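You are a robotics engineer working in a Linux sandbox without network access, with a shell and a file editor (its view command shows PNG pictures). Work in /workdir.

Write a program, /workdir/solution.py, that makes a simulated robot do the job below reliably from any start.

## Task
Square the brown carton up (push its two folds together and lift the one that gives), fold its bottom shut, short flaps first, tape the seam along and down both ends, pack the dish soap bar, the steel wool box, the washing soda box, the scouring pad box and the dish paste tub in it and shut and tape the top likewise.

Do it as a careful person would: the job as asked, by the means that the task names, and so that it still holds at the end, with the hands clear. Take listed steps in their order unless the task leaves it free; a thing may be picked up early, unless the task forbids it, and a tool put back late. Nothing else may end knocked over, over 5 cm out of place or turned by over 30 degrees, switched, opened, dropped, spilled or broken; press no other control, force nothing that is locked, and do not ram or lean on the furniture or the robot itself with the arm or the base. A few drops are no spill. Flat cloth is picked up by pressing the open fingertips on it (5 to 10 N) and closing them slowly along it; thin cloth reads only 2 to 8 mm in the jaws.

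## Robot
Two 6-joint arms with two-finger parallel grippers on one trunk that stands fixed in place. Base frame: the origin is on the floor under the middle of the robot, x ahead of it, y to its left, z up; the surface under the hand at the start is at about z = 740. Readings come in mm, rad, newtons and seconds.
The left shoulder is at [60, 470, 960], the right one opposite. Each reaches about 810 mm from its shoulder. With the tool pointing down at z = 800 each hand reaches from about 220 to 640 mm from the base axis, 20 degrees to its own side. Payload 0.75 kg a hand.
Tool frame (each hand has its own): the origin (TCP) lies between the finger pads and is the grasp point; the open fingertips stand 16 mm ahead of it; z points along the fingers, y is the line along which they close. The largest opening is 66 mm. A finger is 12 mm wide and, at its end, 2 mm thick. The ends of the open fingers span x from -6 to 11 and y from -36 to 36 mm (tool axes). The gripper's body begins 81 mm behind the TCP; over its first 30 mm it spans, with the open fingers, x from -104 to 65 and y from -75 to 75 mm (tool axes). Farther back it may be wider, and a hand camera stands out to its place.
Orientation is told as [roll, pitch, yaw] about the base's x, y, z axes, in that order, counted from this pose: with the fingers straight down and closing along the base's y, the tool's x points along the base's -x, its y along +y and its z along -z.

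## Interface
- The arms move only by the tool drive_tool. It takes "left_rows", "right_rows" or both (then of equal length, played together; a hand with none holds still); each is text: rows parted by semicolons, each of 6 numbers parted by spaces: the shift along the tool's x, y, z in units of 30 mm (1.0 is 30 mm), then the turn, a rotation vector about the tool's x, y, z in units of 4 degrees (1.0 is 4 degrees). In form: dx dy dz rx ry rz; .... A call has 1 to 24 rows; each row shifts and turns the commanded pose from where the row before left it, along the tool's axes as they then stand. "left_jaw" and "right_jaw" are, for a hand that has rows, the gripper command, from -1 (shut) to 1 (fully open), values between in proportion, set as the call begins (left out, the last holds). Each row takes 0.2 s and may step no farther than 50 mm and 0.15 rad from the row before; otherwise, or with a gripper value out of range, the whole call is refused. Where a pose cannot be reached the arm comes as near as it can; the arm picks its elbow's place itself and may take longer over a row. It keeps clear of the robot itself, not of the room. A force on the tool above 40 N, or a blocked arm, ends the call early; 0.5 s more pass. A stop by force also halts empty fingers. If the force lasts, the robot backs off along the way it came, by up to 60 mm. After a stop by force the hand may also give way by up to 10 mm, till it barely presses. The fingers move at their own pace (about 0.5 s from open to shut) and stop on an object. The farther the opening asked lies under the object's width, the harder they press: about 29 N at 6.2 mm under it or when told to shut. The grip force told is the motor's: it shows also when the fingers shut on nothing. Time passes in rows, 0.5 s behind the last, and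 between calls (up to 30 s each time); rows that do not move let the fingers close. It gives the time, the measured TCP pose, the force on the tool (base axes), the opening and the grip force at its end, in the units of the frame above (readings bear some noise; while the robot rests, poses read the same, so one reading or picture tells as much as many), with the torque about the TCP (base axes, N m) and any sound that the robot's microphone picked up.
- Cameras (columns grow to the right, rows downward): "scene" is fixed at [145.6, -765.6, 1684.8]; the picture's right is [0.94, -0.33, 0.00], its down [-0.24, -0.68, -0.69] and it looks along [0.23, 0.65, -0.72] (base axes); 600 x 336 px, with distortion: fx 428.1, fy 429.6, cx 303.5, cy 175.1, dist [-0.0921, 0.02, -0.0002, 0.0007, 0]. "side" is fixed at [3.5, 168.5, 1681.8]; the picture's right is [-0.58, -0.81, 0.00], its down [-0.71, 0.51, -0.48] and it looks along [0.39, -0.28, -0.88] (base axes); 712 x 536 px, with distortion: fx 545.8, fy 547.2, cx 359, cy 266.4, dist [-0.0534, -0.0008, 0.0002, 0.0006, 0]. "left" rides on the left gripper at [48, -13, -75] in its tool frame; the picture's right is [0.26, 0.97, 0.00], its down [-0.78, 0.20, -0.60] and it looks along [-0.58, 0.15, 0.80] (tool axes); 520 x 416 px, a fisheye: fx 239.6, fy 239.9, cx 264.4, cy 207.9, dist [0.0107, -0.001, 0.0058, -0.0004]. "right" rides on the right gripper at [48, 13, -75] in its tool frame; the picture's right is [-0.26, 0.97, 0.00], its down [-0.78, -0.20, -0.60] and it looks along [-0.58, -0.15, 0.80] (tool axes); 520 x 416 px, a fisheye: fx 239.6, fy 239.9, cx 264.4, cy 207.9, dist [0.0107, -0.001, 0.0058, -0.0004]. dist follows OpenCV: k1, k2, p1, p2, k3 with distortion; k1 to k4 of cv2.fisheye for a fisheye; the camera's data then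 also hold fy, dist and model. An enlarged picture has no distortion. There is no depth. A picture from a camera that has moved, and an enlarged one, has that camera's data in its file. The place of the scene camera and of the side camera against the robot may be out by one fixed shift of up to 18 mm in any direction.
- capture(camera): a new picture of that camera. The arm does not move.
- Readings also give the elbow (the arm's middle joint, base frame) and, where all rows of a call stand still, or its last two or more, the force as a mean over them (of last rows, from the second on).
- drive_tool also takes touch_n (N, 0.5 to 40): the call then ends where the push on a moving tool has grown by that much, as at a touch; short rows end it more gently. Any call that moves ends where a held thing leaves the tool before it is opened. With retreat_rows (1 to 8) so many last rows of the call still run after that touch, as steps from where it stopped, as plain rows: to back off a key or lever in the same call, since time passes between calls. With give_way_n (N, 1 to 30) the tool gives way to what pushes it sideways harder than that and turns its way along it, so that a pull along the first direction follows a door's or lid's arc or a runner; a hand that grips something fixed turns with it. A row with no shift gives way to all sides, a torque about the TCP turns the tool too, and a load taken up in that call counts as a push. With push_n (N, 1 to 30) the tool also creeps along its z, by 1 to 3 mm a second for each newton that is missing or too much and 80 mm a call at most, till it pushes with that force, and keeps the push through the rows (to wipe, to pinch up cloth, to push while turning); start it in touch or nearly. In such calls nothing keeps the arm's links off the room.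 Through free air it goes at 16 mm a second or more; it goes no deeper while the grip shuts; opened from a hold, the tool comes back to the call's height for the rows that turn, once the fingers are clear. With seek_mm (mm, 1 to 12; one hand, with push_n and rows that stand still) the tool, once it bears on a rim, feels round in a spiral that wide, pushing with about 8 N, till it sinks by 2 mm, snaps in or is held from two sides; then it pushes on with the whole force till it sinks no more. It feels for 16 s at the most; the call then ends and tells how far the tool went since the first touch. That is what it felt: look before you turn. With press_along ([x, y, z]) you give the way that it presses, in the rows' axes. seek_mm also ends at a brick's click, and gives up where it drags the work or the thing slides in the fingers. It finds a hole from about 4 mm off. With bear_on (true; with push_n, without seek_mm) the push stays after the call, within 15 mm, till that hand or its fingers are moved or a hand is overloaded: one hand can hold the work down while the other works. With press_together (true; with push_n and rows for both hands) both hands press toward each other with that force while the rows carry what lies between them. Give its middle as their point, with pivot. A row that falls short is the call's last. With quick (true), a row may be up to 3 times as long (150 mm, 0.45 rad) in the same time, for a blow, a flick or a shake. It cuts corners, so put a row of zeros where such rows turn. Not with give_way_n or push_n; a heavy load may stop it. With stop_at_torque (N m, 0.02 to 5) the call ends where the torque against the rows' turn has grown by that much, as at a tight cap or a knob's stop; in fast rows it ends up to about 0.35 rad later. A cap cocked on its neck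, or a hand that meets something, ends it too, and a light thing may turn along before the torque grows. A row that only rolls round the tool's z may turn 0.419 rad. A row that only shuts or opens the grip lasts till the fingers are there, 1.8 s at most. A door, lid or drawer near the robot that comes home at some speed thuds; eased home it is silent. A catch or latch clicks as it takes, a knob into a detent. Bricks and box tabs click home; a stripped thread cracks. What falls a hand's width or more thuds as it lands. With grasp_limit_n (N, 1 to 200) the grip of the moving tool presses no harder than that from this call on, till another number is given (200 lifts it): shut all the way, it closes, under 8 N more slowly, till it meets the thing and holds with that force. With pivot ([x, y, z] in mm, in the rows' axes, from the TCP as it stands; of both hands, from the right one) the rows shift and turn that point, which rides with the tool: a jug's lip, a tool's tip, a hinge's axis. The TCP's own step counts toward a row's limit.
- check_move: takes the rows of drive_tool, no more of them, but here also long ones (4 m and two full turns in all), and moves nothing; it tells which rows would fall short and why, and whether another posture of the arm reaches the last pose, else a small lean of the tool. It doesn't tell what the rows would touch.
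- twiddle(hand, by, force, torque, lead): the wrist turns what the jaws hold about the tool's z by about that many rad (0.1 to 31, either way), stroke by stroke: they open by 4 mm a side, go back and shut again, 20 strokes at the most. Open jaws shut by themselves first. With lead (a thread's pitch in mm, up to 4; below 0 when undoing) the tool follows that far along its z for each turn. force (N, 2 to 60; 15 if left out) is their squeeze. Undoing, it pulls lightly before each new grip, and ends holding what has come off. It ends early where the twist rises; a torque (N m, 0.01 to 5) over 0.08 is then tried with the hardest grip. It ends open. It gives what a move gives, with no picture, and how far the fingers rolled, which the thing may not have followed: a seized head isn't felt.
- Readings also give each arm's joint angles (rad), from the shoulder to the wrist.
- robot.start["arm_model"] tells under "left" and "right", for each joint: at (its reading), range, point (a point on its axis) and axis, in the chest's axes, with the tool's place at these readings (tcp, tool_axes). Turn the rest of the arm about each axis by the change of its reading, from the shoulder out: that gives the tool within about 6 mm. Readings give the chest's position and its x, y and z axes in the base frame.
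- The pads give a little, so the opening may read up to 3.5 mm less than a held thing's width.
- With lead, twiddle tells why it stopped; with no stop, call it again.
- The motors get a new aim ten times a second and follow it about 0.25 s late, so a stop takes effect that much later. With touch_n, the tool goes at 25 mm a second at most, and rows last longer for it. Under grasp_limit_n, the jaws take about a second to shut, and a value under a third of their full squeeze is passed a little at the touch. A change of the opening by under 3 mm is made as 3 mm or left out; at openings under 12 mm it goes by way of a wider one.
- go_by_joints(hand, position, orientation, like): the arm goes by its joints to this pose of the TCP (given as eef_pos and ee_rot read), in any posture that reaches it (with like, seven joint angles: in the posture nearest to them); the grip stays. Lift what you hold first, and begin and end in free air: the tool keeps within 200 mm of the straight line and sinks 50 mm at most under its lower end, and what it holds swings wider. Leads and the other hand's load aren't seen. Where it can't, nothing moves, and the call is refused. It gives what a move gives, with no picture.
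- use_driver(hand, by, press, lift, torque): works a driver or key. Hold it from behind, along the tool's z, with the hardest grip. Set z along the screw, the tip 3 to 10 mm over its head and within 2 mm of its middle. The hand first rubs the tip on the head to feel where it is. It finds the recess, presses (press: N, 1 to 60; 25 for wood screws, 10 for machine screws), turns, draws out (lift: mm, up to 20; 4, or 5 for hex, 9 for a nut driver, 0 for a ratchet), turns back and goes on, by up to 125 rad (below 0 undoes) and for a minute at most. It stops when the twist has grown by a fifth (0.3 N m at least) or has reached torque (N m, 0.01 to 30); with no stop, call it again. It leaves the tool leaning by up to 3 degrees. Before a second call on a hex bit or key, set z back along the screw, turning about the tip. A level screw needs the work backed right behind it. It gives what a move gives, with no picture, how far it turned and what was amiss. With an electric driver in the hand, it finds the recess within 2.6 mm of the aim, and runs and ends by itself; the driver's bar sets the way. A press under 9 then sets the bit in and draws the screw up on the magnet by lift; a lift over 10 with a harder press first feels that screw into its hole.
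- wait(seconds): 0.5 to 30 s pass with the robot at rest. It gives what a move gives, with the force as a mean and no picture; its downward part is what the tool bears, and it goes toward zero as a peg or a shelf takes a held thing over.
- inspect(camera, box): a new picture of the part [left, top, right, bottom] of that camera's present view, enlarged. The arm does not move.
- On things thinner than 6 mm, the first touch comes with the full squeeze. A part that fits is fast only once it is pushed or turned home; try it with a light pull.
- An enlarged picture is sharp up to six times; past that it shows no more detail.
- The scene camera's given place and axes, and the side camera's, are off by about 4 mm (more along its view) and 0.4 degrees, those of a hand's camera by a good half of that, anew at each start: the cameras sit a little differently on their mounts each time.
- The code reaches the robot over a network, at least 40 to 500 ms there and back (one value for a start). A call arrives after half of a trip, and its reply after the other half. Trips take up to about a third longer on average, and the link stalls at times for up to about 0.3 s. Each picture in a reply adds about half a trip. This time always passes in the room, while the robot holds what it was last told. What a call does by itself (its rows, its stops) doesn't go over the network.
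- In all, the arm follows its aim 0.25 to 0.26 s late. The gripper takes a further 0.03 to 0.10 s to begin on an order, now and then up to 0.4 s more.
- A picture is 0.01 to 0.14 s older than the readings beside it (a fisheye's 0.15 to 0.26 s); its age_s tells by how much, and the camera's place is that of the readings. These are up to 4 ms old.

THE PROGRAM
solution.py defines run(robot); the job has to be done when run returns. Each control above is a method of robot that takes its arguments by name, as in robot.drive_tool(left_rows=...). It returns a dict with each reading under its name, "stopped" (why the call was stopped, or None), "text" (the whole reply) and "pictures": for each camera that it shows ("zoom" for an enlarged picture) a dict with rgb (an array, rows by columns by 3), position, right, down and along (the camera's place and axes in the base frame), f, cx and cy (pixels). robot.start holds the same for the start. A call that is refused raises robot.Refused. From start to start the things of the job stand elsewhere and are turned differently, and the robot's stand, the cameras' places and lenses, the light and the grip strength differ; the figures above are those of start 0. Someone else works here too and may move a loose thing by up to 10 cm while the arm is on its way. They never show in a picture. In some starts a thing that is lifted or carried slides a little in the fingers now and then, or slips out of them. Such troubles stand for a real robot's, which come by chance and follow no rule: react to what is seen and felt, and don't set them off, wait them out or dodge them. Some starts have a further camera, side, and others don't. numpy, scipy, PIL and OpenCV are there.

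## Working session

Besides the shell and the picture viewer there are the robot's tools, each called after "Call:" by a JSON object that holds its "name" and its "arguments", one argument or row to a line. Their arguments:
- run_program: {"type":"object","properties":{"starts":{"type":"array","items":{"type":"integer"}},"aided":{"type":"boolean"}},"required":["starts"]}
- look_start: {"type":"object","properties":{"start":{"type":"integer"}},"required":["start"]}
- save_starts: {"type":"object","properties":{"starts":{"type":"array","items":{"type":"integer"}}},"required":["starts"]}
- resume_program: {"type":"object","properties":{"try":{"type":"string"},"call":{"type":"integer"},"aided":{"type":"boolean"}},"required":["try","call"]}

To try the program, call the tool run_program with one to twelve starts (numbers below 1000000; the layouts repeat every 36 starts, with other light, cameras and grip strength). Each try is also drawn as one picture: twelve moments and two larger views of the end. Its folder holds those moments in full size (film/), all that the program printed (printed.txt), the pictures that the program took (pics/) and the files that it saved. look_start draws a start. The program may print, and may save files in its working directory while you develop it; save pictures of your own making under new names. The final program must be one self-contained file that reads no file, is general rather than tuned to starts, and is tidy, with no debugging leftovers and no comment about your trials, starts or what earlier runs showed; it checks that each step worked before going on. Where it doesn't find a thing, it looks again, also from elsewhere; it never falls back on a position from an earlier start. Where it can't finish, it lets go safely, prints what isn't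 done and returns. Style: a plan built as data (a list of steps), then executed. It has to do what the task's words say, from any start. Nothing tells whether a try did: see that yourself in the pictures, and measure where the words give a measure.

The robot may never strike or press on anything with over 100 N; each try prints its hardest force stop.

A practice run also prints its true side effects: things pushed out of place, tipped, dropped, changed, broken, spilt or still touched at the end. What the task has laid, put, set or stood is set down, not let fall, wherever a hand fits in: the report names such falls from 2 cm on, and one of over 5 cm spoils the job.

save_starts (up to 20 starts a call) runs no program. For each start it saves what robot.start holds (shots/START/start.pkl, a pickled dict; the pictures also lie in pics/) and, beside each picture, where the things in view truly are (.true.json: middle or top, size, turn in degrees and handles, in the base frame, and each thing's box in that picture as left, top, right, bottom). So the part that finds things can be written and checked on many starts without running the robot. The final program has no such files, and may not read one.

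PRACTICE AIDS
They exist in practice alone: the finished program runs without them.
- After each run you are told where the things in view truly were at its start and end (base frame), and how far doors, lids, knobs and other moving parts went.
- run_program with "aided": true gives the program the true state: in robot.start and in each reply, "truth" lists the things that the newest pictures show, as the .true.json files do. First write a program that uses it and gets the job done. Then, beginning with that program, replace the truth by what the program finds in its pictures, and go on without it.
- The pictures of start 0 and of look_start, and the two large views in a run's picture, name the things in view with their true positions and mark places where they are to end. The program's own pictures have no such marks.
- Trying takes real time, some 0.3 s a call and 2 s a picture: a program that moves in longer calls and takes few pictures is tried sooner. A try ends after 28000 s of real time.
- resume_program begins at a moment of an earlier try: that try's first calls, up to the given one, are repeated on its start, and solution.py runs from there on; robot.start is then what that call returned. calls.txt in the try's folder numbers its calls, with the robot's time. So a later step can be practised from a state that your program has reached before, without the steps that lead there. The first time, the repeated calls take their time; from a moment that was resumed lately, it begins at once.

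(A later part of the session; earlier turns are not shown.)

Call:
{"name": "run_program", "arguments": {
  "starts": [5105,5023,6014,6057,6098,6141,6186,6223]
}}

```text
start 5105: the program ran to its end; ended at 1337 s after 669 calls; force stops 0; side effects: none; picture: runs/087_start5105/film.png
truly, at the start (base frame, mm): brown carton middle [418.0, 60.0, 742.0], turned -63.0 degrees; dish soap bar middle [330.0, -236.0, 755.0], turned -141.0 degrees; brown carton inside top [378.0, 40.0, 813.0], turned -63.0 degrees; steel wool box middle [425.0, -255.0, 760.0], turned -92.0 degrees; washing soda box middle [509.0, -222.0, 758.0], turned -113.0 degrees; scouring pad box middle [593.0, -255.0, 759.0], turned -88.0 degrees; dish paste tub middle [716.0, -270.0, 759.0], turned 28.0 degrees; brown carton left bottom flap middle [331.0, 50.0, 748.0], turned to 0.0 degrees (shut 90.0, open 0.0); brown carton back bottom flap middle [403.0, -104.0, 751.0], turned to 0.0 degrees (shut 90.0, open 0.0); brown carton front bottom flap middle [341.0, 21.0, 742.0], turned to 0.0 degrees (shut 90.0, open 0.0); brown carton left wall middle [404.0, 86.0, 748.0], turned to 2.0 degrees (shut 90.0, open 0.0); brown carton back wall middle [480.0, -66.0, 751.0], turned to 178.0 degrees (shut 90.0, open 0.0); folded blue t-shirt middle [461.0, -424.0, 770.0], turned -89.0 degrees; brown carton left top flap middle [478.0, 123.0, 748.0], turned to 0.0 degrees (shut 90.0, open 0.0); folded cream t-shirt middle [467.0, -418.0, 750.0], turned -91.0 degrees; brown carton front top flap middle [495.0, 98.0, 742.0], turned to 0.0 degrees (shut 90.0, open 0.0)
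truly, at the end (base frame, mm): brown carton middle [393.0, 74.0, 792.0], turned -43.0 degrees; dish soap bar middle [323.0, 65.0, 762.0], turned -131.0 degrees; brown carton inside top [344.0, 22.0, 748.0], turned -43.0 degrees; steel wool box middle [412.0, -16.0, 805.0], turned -131.0 degrees; washing soda box middle [379.0, 30.0, 764.0], turned -132.0 degrees; scouring pad box middle [406.0, -23.0, 766.0], turned -132.0 degrees; dish paste tub middle [360.0, 40.0, 799.0], turned 58.0 degrees; brown carton right top flap middle [394.0, -26.0, 839.0], turned to 90.0 degrees (shut 90.0, open 0.0); brown carton back top flap middle [324.0, -8.0, 843.0], turned to 90.1 degrees (shut 90.0, open 0.0); brown carton left top flap middle [299.0, 66.0, 839.0], turned to 90.0 degrees (shut 90.0, open 0.0); brown carton front top flap middle [369.0, 48.0, 843.0], turned to 90.3 degrees (shut 90.0, open 0.0); brown carton back wall middle [299.0, -34.0, 792.0], turned to 92.4 degrees (shut 90.0, open 0.0); brown carton right wall middle [421.0, -50.0, 792.0], turned to 87.6 degrees (shut 90.0, open 0.0); brown carton left wall middle [272.0, 89.0, 792.0], turned to 87.6 degrees (shut 90.0, open 0.0); brown carton back bottom flap middle [324.0, -8.0, 742.0], turned to 90.0 degrees (shut 90.0, open 0.0); folded blue t-shirt middle [461.0, -424.0, 770.0], turned -89.0 degrees
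truly, parts that move: brown carton left bottom flap turns from 90 (shut) to 0 (open) degrees: 0 at the start, 0 to 147.2 on the way, 89.7 at the end; brown carton back bottom flap turns from 90 (shut) to 0 (open) degrees: 0 at the start, -10.4 to 90.4 on the way, 90 at the end; brown carton front bottom flap turns from 90 (shut) to 0 (open) degrees: 0 at the start, 0 to 90.5 on the way, 90 at the end; brown carton left wall turns from 90 (shut) to 0 (open) degrees: 2 at the start, 2 to 135 on the way, 87.6 at the end; brown carton back wall turns from 90 (shut) to 0 (open) degrees: 178 at the start, 45 to 178 on the way, 92.4 at the end; brown carton left top flap turns from 90 (shut) to 0 (open) degrees: 0 at the start, -0.9 to 147.3 on the way, 90 at the end; brown carton front top flap turns from 90 (shut) to 0 (open) degrees: 0 at the start, -1.2 to 90.4 on the way, 90.3 at the end; brown carton back top flap turns from 90 (shut) to 0 (open) degrees: 0 at the start, -2.5 to 90.4 on the way, 90.1 at the end
Could not fold the long bottom flaps: the long flaps are not held down
Could not take the tape gun for the top: a move was stopped: stopped in row 8 (right hand): the held thing left the tool; the commanded pose is now the measured one
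The carton is packed and taped.

start 5023: the program ran to its end; ended at 1418 s after 604 calls; force stops 0; side effects: none; picture: runs/087_start5023/film.png
truly, at the start (base frame, mm): brown carton middle [443.0, 46.0, 742.0], turned -108.0 degrees; dish soap bar middle [300.0, -279.0, 755.0], turned -88.0 degrees; brown carton inside top [401.0, 59.0, 813.0], turned -108.0 degrees; steel wool box middle [379.0, -301.0, 760.0], turned -89.0 degrees; washing soda box middle [452.0, -291.0, 758.0], turned -92.0 degrees; scouring pad box middle [531.0, -293.0, 759.0], turned -91.0 degrees; dish paste tub middle [632.0, -305.0, 759.0], turned 160.0 degrees; brown carton front bottom flap middle [361.0, 72.0, 742.0], turned to 0.0 degrees (shut 90.0, open 0.0); brown carton left bottom flap middle [374.0, 100.0, 748.0], turned to 0.0 degrees (shut 90.0, open 0.0); brown carton back bottom flap middle [318.0, -61.0, 751.0], turned to 0.0 degrees (shut 90.0, open 0.0); brown carton right wall middle [390.0, -116.0, 744.0], turned to 2.0 degrees (shut 90.0, open 0.0); brown carton right bottom flap middle [312.0, -91.0, 744.0], turned to -0.0 degrees (shut 90.0, open 0.0); brown carton back wall middle [400.0, -87.0, 751.0], turned to 178.0 degrees (shut 90.0, open 0.0); brown carton right top flap middle [469.0, -142.0, 744.0], turned to -0.0 degrees (shut 90.0, open 0.0); brown carton back top flap middle [482.0, -114.0, 751.0], turned to 0.0 degrees (shut 90.0, open 0.0); brown carton left wall middle [452.0, 74.0, 748.0], turned to 2.0 degrees (shut 90.0, open 0.0)
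truly, at the end (base frame, mm): brown carton middle [395.0, 74.0, 792.0], turned -43.0 degrees; dish soap bar middle [321.0, 71.0, 762.0], turned -135.0 degrees; brown carton inside top [346.0, 22.0, 748.0], turned -43.0 degrees; steel wool box middle [414.0, -16.0, 805.0], turned -130.0 degrees; washing soda box middle [373.0, 42.0, 761.0], turned -130.0 degrees; scouring pad box middle [406.0, -11.0, 766.0], turned -131.0 degrees; dish paste tub middle [370.0, 38.0, 798.0], turned -162.0 degrees; brown carton right top flap middle [396.0, -26.0, 839.0], turned to 90.0 degrees (shut 90.0, open 0.0); brown carton back top flap middle [327.0, -9.0, 843.0], turned to 90.1 degrees (shut 90.0, open 0.0); brown carton left top flap middle [301.0, 66.0, 839.0], turned to 90.0 degrees (shut 90.0, open 0.0); brown carton front top flap middle [371.0, 48.0, 843.0], turned to 90.3 degrees (shut 90.0, open 0.0); brown carton right wall middle [423.0, -50.0, 792.0], turned to 87.3 degrees (shut 90.0, open 0.0); brown carton back wall middle [302.0, -35.0, 792.0], turned to 92.7 degrees (shut 90.0, open 0.0); brown carton left wall middle [274.0, 89.0, 792.0], turned to 87.3 degrees (shut 90.0, open 0.0); brown carton right bottom flap middle [396.0, -26.0, 745.0], turned to 89.7 degrees (shut 90.0, open 0.0); brown carton back bottom flap middle [327.0, -9.0, 742.0], turned to 90.0 degrees (shut 90.0, open 0.0)
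truly, parts that move: brown carton front bottom flap turns from 90 (shut) to 0 (open) degrees: 0 at the start, 0 to 90.4 on the way, 90 at the end; brown carton left bottom flap turns from 90 (shut) to 0 (open) degrees: 0 at the start, 0 to 147.5 on the way, 89.7 at the end; brown carton back bottom flap turns from 90 (shut) to 0 (open) degrees: 0 at the start, -6.7 to 90.4 on the way, 90 at the end; brown carton right wall turns from 90 (shut) to 0 (open) degrees: 2 at the start, 2 to 135 on the way, 87.3 at the end; brown carton right bottom flap turns from 90 (shut) to 0 (open) degrees: -0 at the start, -0 to 147.8 on the way, 89.7 at the end; brown carton back wall turns from 90 (shut) to 0 (open) degrees: 178 at the start, 45 to 178 on the way, 92.7 at the end; brown carton right top flap turns from 90 (shut) to 0 (open) degrees: -0 at the start, -0 to 103.7 on the way, 90 at the end; brown carton back top flap turns from 90 (shut) to 0 (open) degrees: 0 at the start, 0 to 90.4 on the way, 90.1 at the end
Could not pack the dish paste tub on the washing soda: a move was stopped: stopped in row 8 (right hand): the held thing left the tool; the commanded pose is now the measured one
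Could not take the tape gun for the top: a move was stopped: stopped in row 17 (right hand): the held thing left the tool; the commanded pose is now the measured one
The carton is packed and taped.

start 6014: the program ran to its end; ended at 1201 s after 642 calls; force stops 0; side effects: none; picture: runs/087_start6014/film.png
truly, at the start (base frame, mm): dish soap bar middle [295.0, -149.0, 755.0], turned -92.0 degrees; brown carton inside top [384.0, 181.0, 813.0], turned -81.0 degrees; steel wool box middle [367.0, -133.0, 760.0], turned -97.0 degrees; washing soda box middle [455.0, -132.0, 758.0], turned -64.0 degrees; scouring pad box middle [537.0, -155.0, 759.0], turned -91.0 degrees; dish paste tub middle [642.0, -218.0, 759.0], turned 102.0 degrees; brown carton left wall middle [423.0, 218.0, 748.0], turned to 2.0 degrees (shut 90.0, open 0.0); brown carton left bottom flap middle [342.0, 205.0, 748.0], turned to 0.0 degrees (shut 90.0, open 0.0); brown carton left top flap middle [505.0, 231.0, 748.0], turned to 0.0 degrees (shut 90.0, open 0.0); brown carton front bottom flap middle [343.0, 174.0, 742.0], turned to 0.0 degrees (shut 90.0, open 0.0); purple t-shirt middle [487.0, -555.0, 762.0], its own corners (two of the hem, then the upper outer ends) [[454.0, -575.0, 746.0], [435.0, -564.0, 742.0], [507.0, -608.0, 743.0], [416.0, -507.0, 741.0]], the middle of its top edge [530.0, -538.0, 744.0], 25% lying open; brown carton front top flap middle [513.0, 201.0, 742.0], turned to 0.0 degrees (shut 90.0, open 0.0); brown carton back wall middle [450.0, 50.0, 751.0], turned to 178.0 degrees (shut 90.0, open 0.0); brown carton back bottom flap middle [365.0, 36.0, 751.0], turned to 0.0 degrees (shut 90.0, open 0.0); brown carton back top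 flap middle [535.0, 63.0, 751.0], turned to 0.0 degrees (shut 90.0, open 0.0); brown carton right wall middle [455.0, 20.0, 744.0], turned to 2.0 degrees (shut 90.0, open 0.0)
truly, at the end (base frame, mm): brown carton middle [395.0, 69.0, 792.0], turned -42.0 degrees; dish soap bar middle [320.0, 62.0, 762.0], turned -135.0 degrees; brown carton inside top [347.0, 16.0, 748.0], turned -42.0 degrees; steel wool box middle [416.0, -22.0, 805.0], turned -130.0 degrees; washing soda box middle [372.0, 30.0, 761.0], turned -131.0 degrees; scouring pad box middle [407.0, -20.0, 766.0], turned -131.0 degrees; dish paste tub middle [370.0, 31.0, 798.0], turned 126.0 degrees; brown carton right top flap middle [397.0, -32.0, 839.0], turned to 90.0 degrees (shut 90.0, open 0.0); brown carton back top flap middle [327.0, -15.0, 843.0], turned to 90.2 degrees (shut 90.0, open 0.0); brown carton left top flap middle [301.0, 60.0, 839.0], turned to 90.0 degrees (shut 90.0, open 0.0); brown carton front top flap middle [371.0, 43.0, 843.0], turned to 90.3 degrees (shut 90.0, open 0.0); brown carton back wall middle [303.0, -41.0, 792.0], turned to 92.7 degrees (shut 90.0, open 0.0); brown carton right wall middle [424.0, -55.0, 792.0], turned to 87.3 degrees (shut 90.0, open 0.0); folded blue t-shirt middle [411.0, -324.0, 770.0], turned -89.0 degrees; brown carton left wall middle [274.0, 82.0, 792.0], turned to 87.3 degrees (shut 90.0, open 0.0); folded cream t-shirt middle [417.0, -319.0, 750.0], turned -91.0 degrees
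truly, parts that move: brown carton left wall turns from 90 (shut) to 0 (open) degrees: 2 at the start, 2 to 135 on the way, 87.3 at the end; brown carton left bottom flap turns from 90 (shut) to 0 (open) degrees: 0 at the start, 0 to 147 on the way, 89.7 at the end; brown carton left top flap turns from 90 (shut) to 0 (open) degrees: 0 at the start, 0 to 147.9 on the way, 90 at the end; brown carton front bottom flap turns from 90 (shut) to 0 (open) degrees: 0 at the start, -1.5 to 90.4 on the way, 90 at the end; brown carton front top flap turns from 90 (shut) to 0 (open) degrees: 0 at the start, -1.2 to 90.4 on the way, 90.3 at the end; brown carton back wall turns from 90 (shut) to 0 (open) degrees: 178 at the start, 45 to 178 on the way, 92.7 at the end; brown carton back bottom flap turns from 90 (shut) to 0 (open) degrees: 0 at the start, -7.2 to 90.4 on the way, 90 at the end; brown carton back top flap turns from 90 (shut) to 0 (open) degrees: 0 at the start, -0.2 to 90.4 on the way, 90.2 at the end
The carton is packed and taped.

start 6057: the program ran to its end; ended at 1126 s after 566 calls; force stops 0; side effects: none; picture: runs/087_start6057/film.png
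truly, at the start (base frame, mm): dish soap bar middle [300.0, -273.0, 755.0], turned -92.0 degrees; brown carton inside top [347.0, 30.0, 813.0], turned -97.0 degrees; steel wool box middle [392.0, -272.0, 760.0], turned -70.0 degrees; washing soda box middle [615.0, -294.0, 758.0], turned 95.0 degrees; scouring pad box middle [541.0, -250.0, 759.0], turned -98.0 degrees; dish paste tub middle [689.0, -299.0, 759.0], turned -2.0 degrees; brown carton left bottom flap middle [313.0, 65.0, 748.0], turned to 0.0 degrees (shut 90.0, open 0.0); brown carton right top flap middle [451.0, -155.0, 744.0], turned to -0.0 degrees (shut 90.0, open 0.0); brown carton right wall middle [369.0, -144.0, 744.0], turned to 2.0 degrees (shut 90.0, open 0.0); brown carton front bottom flap middle [305.0, 36.0, 742.0], turned to 0.0 degrees (shut 90.0, open 0.0); brown carton back top flap middle [459.0, -125.0, 751.0], turned to 0.0 degrees (shut 90.0, open 0.0); brown carton back wall middle [373.0, -114.0, 751.0], turned to 178.0 degrees (shut 90.0, open 0.0); brown carton left wall middle [395.0, 54.0, 748.0], turned to 2.0 degrees (shut 90.0, open 0.0); brown carton right bottom flap middle [287.0, -133.0, 744.0], turned to -0.0 degrees (shut 90.0, open 0.0); brown carton back bottom flap middle [287.0, -103.0, 751.0], turned to 0.0 degrees (shut 90.0, open 0.0); folded blue t-shirt middle [411.0, -474.0, 770.0], turned -89.0 degrees
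truly, at the end (base frame, mm): brown carton middle [392.0, 65.0, 792.0], turned -44.0 degrees; dish soap bar middle [320.0, 60.0, 762.0], turned -137.0 degrees; brown carton inside top [343.0, 13.0, 748.0], turned -44.0 degrees; steel wool box middle [411.0, -24.0, 805.0], turned -132.0 degrees; washing soda box middle [367.0, 30.0, 761.0], turned 46.0 degrees; scouring pad box middle [399.0, -23.0, 766.0], turned -134.0 degrees; dish paste tub middle [366.0, 31.0, 798.0], turned 30.0 degrees; brown carton right top flap middle [392.0, -36.0, 839.0], turned to 90.0 degrees (shut 90.0, open 0.0); brown carton back top flap middle [322.0, -18.0, 843.0], turned to 90.1 degrees (shut 90.0, open 0.0); brown carton left top flap middle [298.0, 57.0, 839.0], turned to 90.0 degrees (shut 90.0, open 0.0); brown carton back wall middle [298.0, -43.0, 792.0], turned to 92.7 degrees (shut 90.0, open 0.0); brown carton right wall middle [419.0, -60.0, 792.0], turned to 87.3 degrees (shut 90.0, open 0.0); brown carton front top flap middle [368.0, 39.0, 843.0], turned to 90.3 degrees (shut 90.0, open 0.0); brown carton left wall middle [271.0, 81.0, 792.0], turned to 87.3 degrees (shut 90.0, open 0.0); brown carton right bottom flap middle [392.0, -36.0, 745.0], turned to 89.7 degrees (shut 90.0, open 0.0); brown carton back bottom flap middle [322.0, -18.0, 742.0], turned to 90.0 degrees (shut 90.0, open 0.0)
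truly, parts that move: brown carton left bottom flap turns from 90 (shut) to 0 (open) degrees: 0 at the start, 0 to 148.1 on the way, 89.7 at the end; brown carton right top flap turns from 90 (shut) to 0 (open) degrees: -0 at the start, -0 to 103.6 on the way, 90 at the end; brown carton right wall turns from 90 (shut) to 0 (open) degrees: 2 at the start, 2 to 135 on the way, 87.3 at the end; brown carton front bottom flap turns from 90 (shut) to 0 (open) degrees: 0 at the start, 0 to 90.4 on the way, 90 at the end; brown carton back top flap turns from 90 (shut) to 0 (open) degrees: 0 at the start, -0.4 to 90.4 on the way, 90.1 at the end; brown carton back wall turns from 90 (shut) to 0 (open) degrees: 178 at the start, 45 to 178 on the way, 92.7 at the end; brown carton left wall turns from 90 (shut) to 0 (open) degrees: 2 at the start, 2 to 135 on the way, 87.3 at the end; brown carton right bottom flap turns from 90 (shut) to 0 (open) degrees: -0 at the start, -0 to 147.7 on the way, 89.7 at the end
The carton is packed and taped.

start 6098: the program ran to its end; ended at 1321 s after 623 calls; force stops 0; side effects: none; picture: runs/087_start6098/film.png
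truly, at the start (base frame, mm): brown carton middle [432.0, 159.0, 742.0], turned -124.0 degrees; dish soap bar middle [304.0, -124.0, 755.0], turned -89.0 degrees; brown carton inside top [395.0, 184.0, 813.0], turned -124.0 degrees; steel wool box middle [396.0, -147.0, 760.0], turned -91.0 degrees; washing soda box middle [469.0, -135.0, 758.0], turned -75.0 degrees; scouring pad box middle [584.0, -113.0, 759.0], turned -124.0 degrees; dish paste tub middle [697.0, -209.0, 759.0], turned -80.0 degrees; brown carton left bottom flap middle [380.0, 230.0, 748.0], turned to 0.0 degrees (shut 90.0, open 0.0); brown carton front bottom flap middle [360.0, 207.0, 742.0], turned to 0.0 degrees (shut 90.0, open 0.0); brown carton left wall middle [448.0, 184.0, 748.0], turned to 2.0 degrees (shut 90.0, open 0.0); brown carton back top flap middle [426.0, -5.0, 751.0], turned to 0.0 degrees (shut 90.0, open 0.0); brown carton back bottom flap middle [282.0, 90.0, 751.0], turned to 0.0 degrees (shut 90.0, open 0.0); brown carton back wall middle [354.0, 43.0, 751.0], turned to 178.0 degrees (shut 90.0, open 0.0); brown carton right bottom flap middle [269.0, 63.0, 744.0], turned to -0.0 degrees (shut 90.0, open 0.0); brown carton left top flap middle [517.0, 139.0, 748.0], turned to 0.0 degrees (shut 90.0, open 0.0); brown carton front top flap middle [504.0, 111.0, 742.0], turned to 0.0 degrees (shut 90.0, open 0.0)
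truly, at the end (base frame, mm): brown carton middle [391.0, 66.0, 792.0], turned -45.0 degrees; dish soap bar middle [317.0, 63.0, 762.0], turned -138.0 degrees; brown carton inside top [340.0, 15.0, 748.0], turned -45.0 degrees; steel wool box middle [408.0, -26.0, 805.0], turned -132.0 degrees; washing soda box middle [361.0, 33.0, 761.0], turned -136.0 degrees; scouring pad box middle [398.0, -20.0, 766.0], turned -134.0 degrees; dish paste tub middle [364.0, 31.0, 798.0], turned -55.0 degrees; brown carton right top flap middle [389.0, -35.0, 839.0], turned to 90.0 degrees (shut 90.0, open 0.0); brown carton back top flap middle [320.0, -15.0, 843.0], turned to 90.1 degrees (shut 90.0, open 0.0); brown carton left top flap middle [297.0, 60.0, 839.0], turned to 90.0 degrees (shut 90.0, open 0.0); brown carton front top flap middle [366.0, 41.0, 843.0], turned to 90.3 degrees (shut 90.0, open 0.0); brown carton right wall middle [415.0, -59.0, 792.0], turned to 87.4 degrees (shut 90.0, open 0.0); folded blue t-shirt middle [411.0, -324.0, 770.0], turned -89.0 degrees; brown carton back wall middle [295.0, -41.0, 792.0], turned to 92.6 degrees (shut 90.0, open 0.0); brown carton left wall middle [270.0, 84.0, 792.0], turned to 87.4 degrees (shut 90.0, open 0.0); folded cream t-shirt middle [417.0, -319.0, 750.0], turned -91.0 degrees
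truly, parts that move: brown carton left bottom flap turns from 90 (shut) to 0 (open) degrees: 0 at the start, 0 to 146.9 on the way, 89.7 at the end; brown carton front bottom flap turns from 90 (shut) to 0 (open) degrees: 0 at the start, -1.5 to 90.4 on the way, 90 at the end; brown carton left wall turns from 90 (shut) to 0 (open) degrees: 2 at the start, 2 to 135 on the way, 87.4 at the end; brown carton back top flap turns from 90 (shut) to 0 (open) degrees: 0 at the start, -0.1 to 90.4 on the way, 90.1 at the end; brown carton back bottom flap turns from 90 (shut) to 0 (open) degrees: 0 at the start, -6.8 to 90.4 on the way, 90 at the end; brown carton back wall turns from 90 (shut) to 0 (open) degrees: 178 at the start, 45 to 178 on the way, 92.6 at the end; brown carton right bottom flap turns from 90 (shut) to 0 (open) degrees: -0 at the start, -0 to 147.4 on the way, 89.7 at the end; brown carton left top flap turns from 90 (shut) to 0 (open) degrees: 0 at the start, 0 to 146.8 on the way, 90 at the end
The carton is packed and taped.

start 6141: the program ran to its end; ended at 1167 s after 603 calls; force stops 0; side effects: none; picture: runs/087_start6141/film.png
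truly, at the start (base frame, mm): brown carton middle [371.0, 127.0, 742.0], turned -107.0 degrees; dish soap bar middle [289.0, -166.0, 755.0], turned -101.0 degrees; brown carton inside top [328.0, 140.0, 813.0], turned -107.0 degrees; steel wool box middle [377.0, -191.0, 760.0], turned 87.0 degrees; washing soda box middle [460.0, -160.0, 758.0], turned -97.0 degrees; scouring pad box middle [530.0, -174.0, 759.0], turned -92.0 degrees; dish paste tub middle [616.0, -154.0, 759.0], turned -2.0 degrees; brown carton left bottom flap middle [301.0, 180.0, 748.0], turned to 0.0 degrees (shut 90.0, open 0.0); purple t-shirt middle [487.0, -605.0, 762.0], its own corners (two of the hem, then the upper outer ends) [[454.0, -625.0, 746.0], [435.0, -614.0, 742.0], [507.0, -658.0, 743.0], [416.0, -557.0, 741.0]], the middle of its top edge [530.0, -588.0, 744.0], 25% lying open; brown carton left wall middle [380.0, 156.0, 748.0], turned to 2.0 degrees (shut 90.0, open 0.0); brown carton front bottom flap middle [288.0, 152.0, 742.0], turned to 0.0 degrees (shut 90.0, open 0.0); brown carton left top flap middle [459.0, 132.0, 748.0], turned to 0.0 degrees (shut 90.0, open 0.0); brown carton front top flap middle [454.0, 102.0, 742.0], turned to 0.0 degrees (shut 90.0, open 0.0); brown carton back bottom flap middle [248.0, 19.0, 751.0], turned to 0.0 degrees (shut 90.0, open 0.0); brown carton back wall middle [331.0, -6.0, 751.0], turned to 178.0 degrees (shut 90.0, open 0.0); brown carton back top flap middle [413.0, -32.0, 751.0], turned to 0.0 degrees (shut 90.0, open 0.0)
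truly, at the end (base frame, mm): brown carton middle [400.0, 56.0, 792.0], turned -44.0 degrees; dish soap bar middle [323.0, 51.0, 762.0], turned -135.0 degrees; brown carton inside top [349.0, 5.0, 748.0], turned -44.0 degrees; steel wool box middle [418.0, -35.0, 805.0], turned 48.0 degrees; washing soda box middle [377.0, 23.0, 761.0], turned -136.0 degrees; scouring pad box middle [409.0, -31.0, 766.0], turned -133.0 degrees; dish paste tub middle [371.0, 19.0, 798.0], turned 22.0 degrees; brown carton right top flap middle [398.0, -44.0, 839.0], turned to 90.0 degrees (shut 90.0, open 0.0); brown carton back top flap middle [329.0, -25.0, 843.0], turned to 90.2 degrees (shut 90.0, open 0.0); brown carton left top flap middle [305.0, 50.0, 839.0], turned to 90.0 degrees (shut 90.0, open 0.0); brown carton back wall middle [304.0, -51.0, 792.0], turned to 92.7 degrees (shut 90.0, open 0.0); brown carton right wall middle [424.0, -68.0, 792.0], turned to 87.3 degrees (shut 90.0, open 0.0); brown carton front top flap middle [375.0, 31.0, 843.0], turned to 90.3 degrees (shut 90.0, open 0.0); folded blue t-shirt middle [411.0, -374.0, 770.0], turned -89.0 degrees; brown carton left wall middle [279.0, 74.0, 792.0], turned to 87.3 degrees (shut 90.0, open 0.0); folded cream t-shirt middle [417.0, -369.0, 750.0], turned -91.0 degrees
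truly, parts that move: brown carton left bottom flap turns from 90 (shut) to 0 (open) degrees: 0 at the start, 0 to 147 on the way, 89.7 at the end; brown carton left wall turns from 90 (shut) to 0 (open) degrees: 2 at the start, 2 to 135 on the way, 87.3 at the end; brown carton front bottom flap turns from 90 (shut) to 0 (open) degrees: 0 at the start, -1.4 to 90.4 on the way, 90 at the end; brown carton left top flap turns from 90 (shut) to 0 (open) degrees: 0 at the start, 0 to 147.3 on the way, 90 at the end; brown carton front top flap turns from 90 (shut) to 0 (open) degrees: 0 at the start, -0.8 to 90.4 on the way, 90.3 at the end; brown carton back bottom flap turns from 90 (shut) to 0 (open) degrees: 0 at the start, -10.3 to 90.4 on the way, 90 at the end; brown carton back wall turns from 90 (shut) to 0 (open) degrees: 178 at the start, 45 to 178 on the way, 92.7 at the end; brown carton back top flap turns from 90 (shut) to 0 (open) degrees: 0 at the start, -0.1 to 90.5 on the way, 90.2 at the end
The carton is packed and taped.

start 6186: the program ran to its end; ended at 1029 s after 491 calls; force stops 1, the hardest at 40 N; side effects: none; picture: runs/087_start6186/film.png
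truly, at the start (base frame, mm): brown carton middle [391.0, 120.0, 742.0], turned -90.0 degrees; dish soap bar middle [294.0, -205.0, 755.0], turned -88.0 degrees; brown carton inside top [346.0, 120.0, 813.0], turned -90.0 degrees; steel wool box middle [623.0, -295.0, 760.0], turned -3.0 degrees; washing soda box middle [383.0, -213.0, 758.0], turned -13.0 degrees; scouring pad box middle [482.0, -204.0, 759.0], turned -92.0 degrees; dish paste tub middle [621.0, -195.0, 759.0], turned -90.0 degrees; brown carton left bottom flap middle [309.0, 150.0, 748.0], turned to 0.0 degrees (shut 90.0, open 0.0); brown carton left wall middle [391.0, 150.0, 748.0], turned to 2.0 degrees (shut 90.0, open 0.0); brown carton front bottom flap middle [305.0, 120.0, 742.0], turned to 0.0 degrees (shut 90.0, open 0.0); brown carton left top flap middle [473.0, 150.0, 748.0], turned to 0.0 degrees (shut 90.0, open 0.0); brown carton back bottom flap middle [305.0, -20.0, 751.0], turned to 0.0 degrees (shut 90.0, open 0.0); brown carton front top flap middle [477.0, 120.0, 742.0], turned to 0.0 degrees (shut 90.0, open 0.0); brown carton back wall middle [391.0, -20.0, 751.0], turned to 178.0 degrees (shut 90.0, open 0.0); brown carton right bottom flap middle [309.0, -50.0, 744.0], turned to -0.0 degrees (shut 90.0, open 0.0); brown carton right wall middle [391.0, -50.0, 744.0], turned to 2.0 degrees (shut 90.0, open 0.0)
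truly, at the end (base frame, mm): brown carton middle [395.0, 65.0, 792.0], turned -44.0 degrees; dish soap bar middle [321.0, 66.0, 762.0], turned -134.0 degrees; steel wool box middle [415.0, -26.0, 805.0], turned 49.0 degrees; washing soda box middle [367.0, 31.0, 761.0], turned 46.0 degrees; scouring pad box middle [407.0, -23.0, 766.0], turned -134.0 degrees; dish paste tub middle [368.0, 30.0, 798.0], turned -70.0 degrees; brown carton right top flap middle [395.0, -36.0, 839.0], turned to 90.0 degrees (shut 90.0, open 0.0); brown carton back top flap middle [325.0, -18.0, 843.0], turned to 90.1 degrees (shut 90.0, open 0.0); brown carton left top flap middle [301.0, 57.0, 839.0], turned to 90.0 degrees (shut 90.0, open 0.0); brown carton front top flap middle [371.0, 39.0, 843.0], turned to 90.3 degrees (shut 90.0, open 0.0); brown carton right wall middle [422.0, -60.0, 792.0], turned to 87.5 degrees (shut 90.0, open 0.0); brown carton back wall middle [300.0, -43.0, 792.0], turned to 92.5 degrees (shut 90.0, open 0.0); brown carton left wall middle [274.0, 81.0, 792.0], turned to 87.5 degrees (shut 90.0, open 0.0); folded blue t-shirt middle [411.0, -374.0, 770.0], turned -89.0 degrees; folded cream t-shirt middle [417.0, -369.0, 750.0], turned -91.0 degrees; brown carton right bottom flap middle [395.0, -36.0, 745.0], turned to 89.7 degrees (shut 90.0, open 0.0)
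truly, parts that move: brown carton left bottom flap turns from 90 (shut) to 0 (open) degrees: 0 at the start, 0 to 147.2 on the way, 89.7 at the end; brown carton left wall turns from 90 (shut) to 0 (open) degrees: 2 at the start, 2 to 135 on the way, 87.5 at the end; brown carton front bottom flap turns from 90 (shut) to 0 (open) degrees: 0 at the start, 0 to 90.4 on the way, 90 at the end; brown carton left top flap turns from 90 (shut) to 0 (open) degrees: 0 at the start, 0 to 147.8 on the way, 90 at the end; brown carton back bottom flap turns from 90 (shut) to 0 (open) degrees: 0 at the start, -10.9 to 90.4 on the way, 90 at the end; brown carton front top flap turns from 90 (shut) to 0 (open) degrees: 0 at the start, -0.8 to 90.4 on the way, 90.3 at the end; brown carton back wall turns from 90 (shut) to 0 (open) degrees: 178 at the start, 45 to 178 on the way, 92.5 at the end; brown carton right bottom flap turns from 90 (shut) to 0 (open) degrees: -0 at the start, -0 to 147.4 on the way, 89.7 at the end
Could not square the carton up: a move was stopped: stopped in row 6 (right hand): the force on the tool passed its limit at 40 N (the readings are from after the stop); the commanded pose is now the measured one
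The carton is packed and taped.

start 6223: the program ran to its end; ended at 1200 s after 566 calls; force stops 0; side effects: none; picture: runs/087_start6223/film.png
truly, at the start (base frame, mm): brown carton middle [405.0, 157.0, 742.0], turned -108.0 degrees; dish soap bar middle [509.0, -145.0, 755.0], turned 90.0 degrees; brown carton inside top [363.0, 171.0, 813.0], turned -108.0 degrees; steel wool box middle [688.0, -237.0, 760.0], turned 91.0 degrees; washing soda box middle [363.0, -148.0, 758.0], turned 155.0 degrees; scouring pad box middle [599.0, -246.0, 759.0], turned -36.0 degrees; dish paste tub middle [610.0, -133.0, 759.0], turned -156.0 degrees; brown carton left bottom flap middle [336.0, 212.0, 748.0], turned to 0.0 degrees (shut 90.0, open 0.0); brown carton front bottom flap middle [323.0, 185.0, 742.0], turned to 0.0 degrees (shut 90.0, open 0.0); folded blue t-shirt middle [411.0, -324.0, 770.0], turned -89.0 degrees; brown carton left wall middle [415.0, 186.0, 748.0], turned to 2.0 degrees (shut 90.0, open 0.0); brown carton back bottom flap middle [279.0, 52.0, 751.0], turned to 0.0 degrees (shut 90.0, open 0.0); folded cream t-shirt middle [417.0, -319.0, 750.0], turned -91.0 degrees; brown carton back wall middle [361.0, 24.0, 751.0], turned to 178.0 degrees (shut 90.0, open 0.0); brown carton right bottom flap middle [273.0, 22.0, 744.0], turned to -0.0 degrees (shut 90.0, open 0.0); brown carton right wall middle [351.0, -4.0, 744.0], turned to 2.0 degrees (shut 90.0, open 0.0)
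truly, at the end (base frame, mm): brown carton middle [394.0, 64.0, 792.0], turned -44.0 degrees; dish soap bar middle [316.0, 65.0, 762.0], turned 53.0 degrees; brown carton inside top [344.0, 12.0, 748.0], turned -44.0 degrees; steel wool box middle [410.0, -30.0, 805.0], turned 49.0 degrees; washing soda box middle [369.0, 32.0, 761.0], turned -136.0 degrees; scouring pad box middle [401.0, -24.0, 766.0], turned 46.0 degrees; dish paste tub middle [366.0, 30.0, 798.0], turned -142.0 degrees; brown carton right top flap middle [393.0, -37.0, 839.0], turned to 90.0 degrees (shut 90.0, open 0.0); brown carton back top flap middle [323.0, -18.0, 843.0], turned to 90.2 degrees (shut 90.0, open 0.0); brown carton left top flap middle [299.0, 57.0, 839.0], turned to 90.0 degrees (shut 90.0, open 0.0); brown carton front top flap middle [369.0, 38.0, 843.0], turned to 90.3 degrees (shut 90.0, open 0.0); brown carton right wall middle [419.0, -61.0, 792.0], turned to 87.4 degrees (shut 90.0, open 0.0); brown carton back wall middle [298.0, -44.0, 792.0], turned to 92.6 degrees (shut 90.0, open 0.0); folded blue t-shirt middle [411.0, -324.0, 770.0], turned -89.0 degrees; brown carton left wall middle [273.0, 81.0, 792.0], turned to 87.4 degrees (shut 90.0, open 0.0); folded cream t-shirt middle [417.0, -319.0, 750.0], turned -91.0 degrees
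truly, parts that move: brown carton left bottom flap turns from 90 (shut) to 0 (open) degrees: 0 at the start, 0 to 147 on the way, 89.7 at the end; brown carton front bottom flap turns from 90 (shut) to 0 (open) degrees: 0 at the start, -1.5 to 90.5 on the way, 90 at the end; brown carton left wall turns from 90 (shut) to 0 (open) degrees: 2 at the start, 2 to 135 on the way, 87.4 at the end; brown carton back bottom flap turns from 90 (shut) to 0 (open) degrees: 0 at the start, -6.1 to 90.4 on the way, 90 at the end; brown carton back wall turns from 90 (shut) to 0 (open) degrees: 178 at the start, 45 to 178 on the way, 92.6 at the end; brown carton right bottom flap turns from 90 (shut) to 0 (open) degrees: -0 at the start, -0 to 147.6 on the way, 89.7 at the end; brown carton right wall turns from 90 (shut) to 0 (open) degrees: 2 at the start, 2 to 135 on the way, 87.4 at the end; brown carton left top flap turns from 90 (shut) to 0 (open) degrees: 0 at the start, 0 to 147.5 on the way, 90 at the end
The carton is packed and taped.
```

```bash
cd /workdir && timeout 20 python3 endview.py 087; cmp solution.py final_087.py && echo same; ls -la v/e2.png
```

```text
5023 [246, 643]
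5105 [312, 695]
6014 [350, 663]
6057 [299, 600]
6098 [350, 651]
6141 [345, 632]
6186 [248, 525]
6223 [309, 591]
same
-rw-r--r-- 1 agent agent 1708646 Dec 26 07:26 v/e2.png
```

View /workdir/v/e2.png

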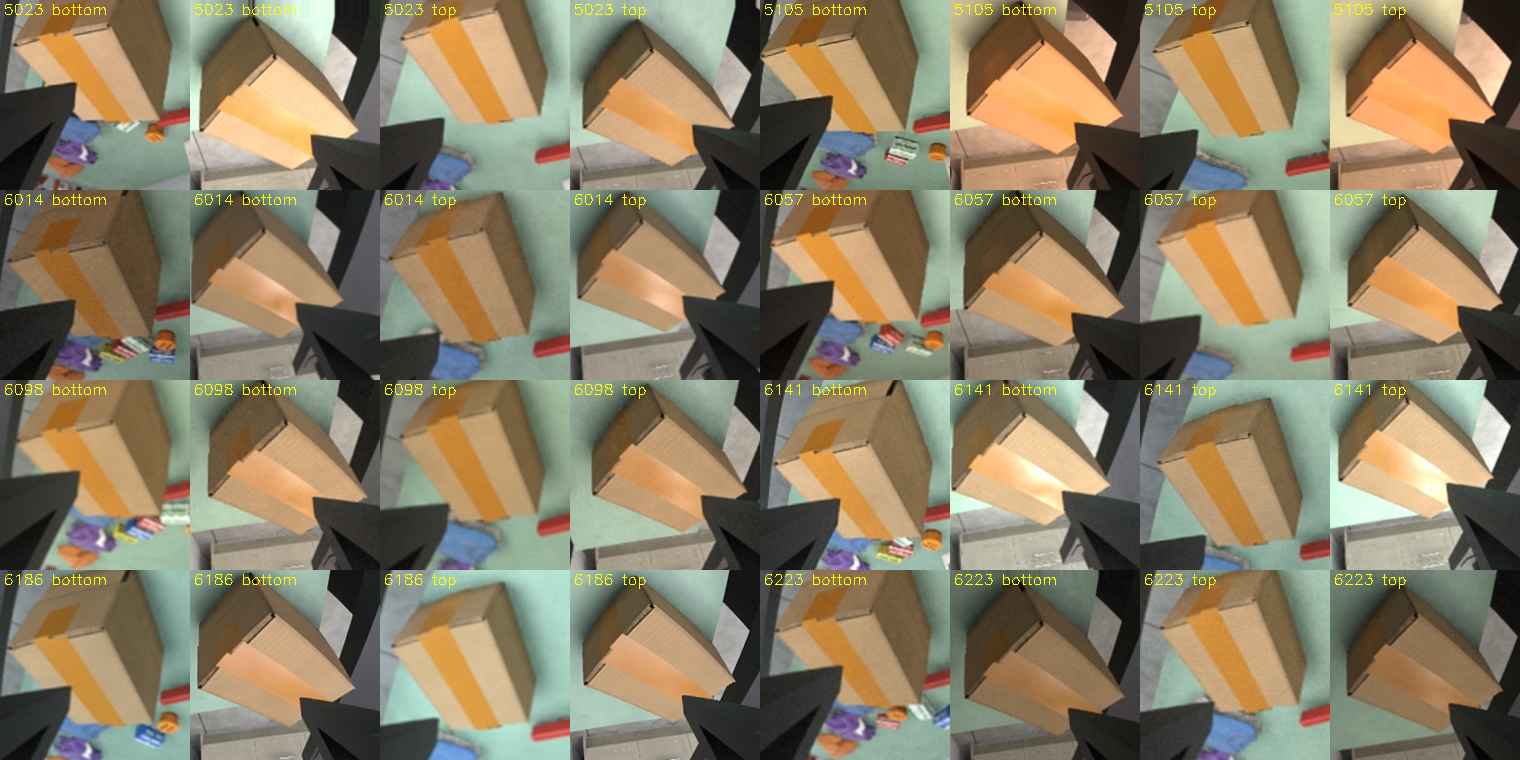

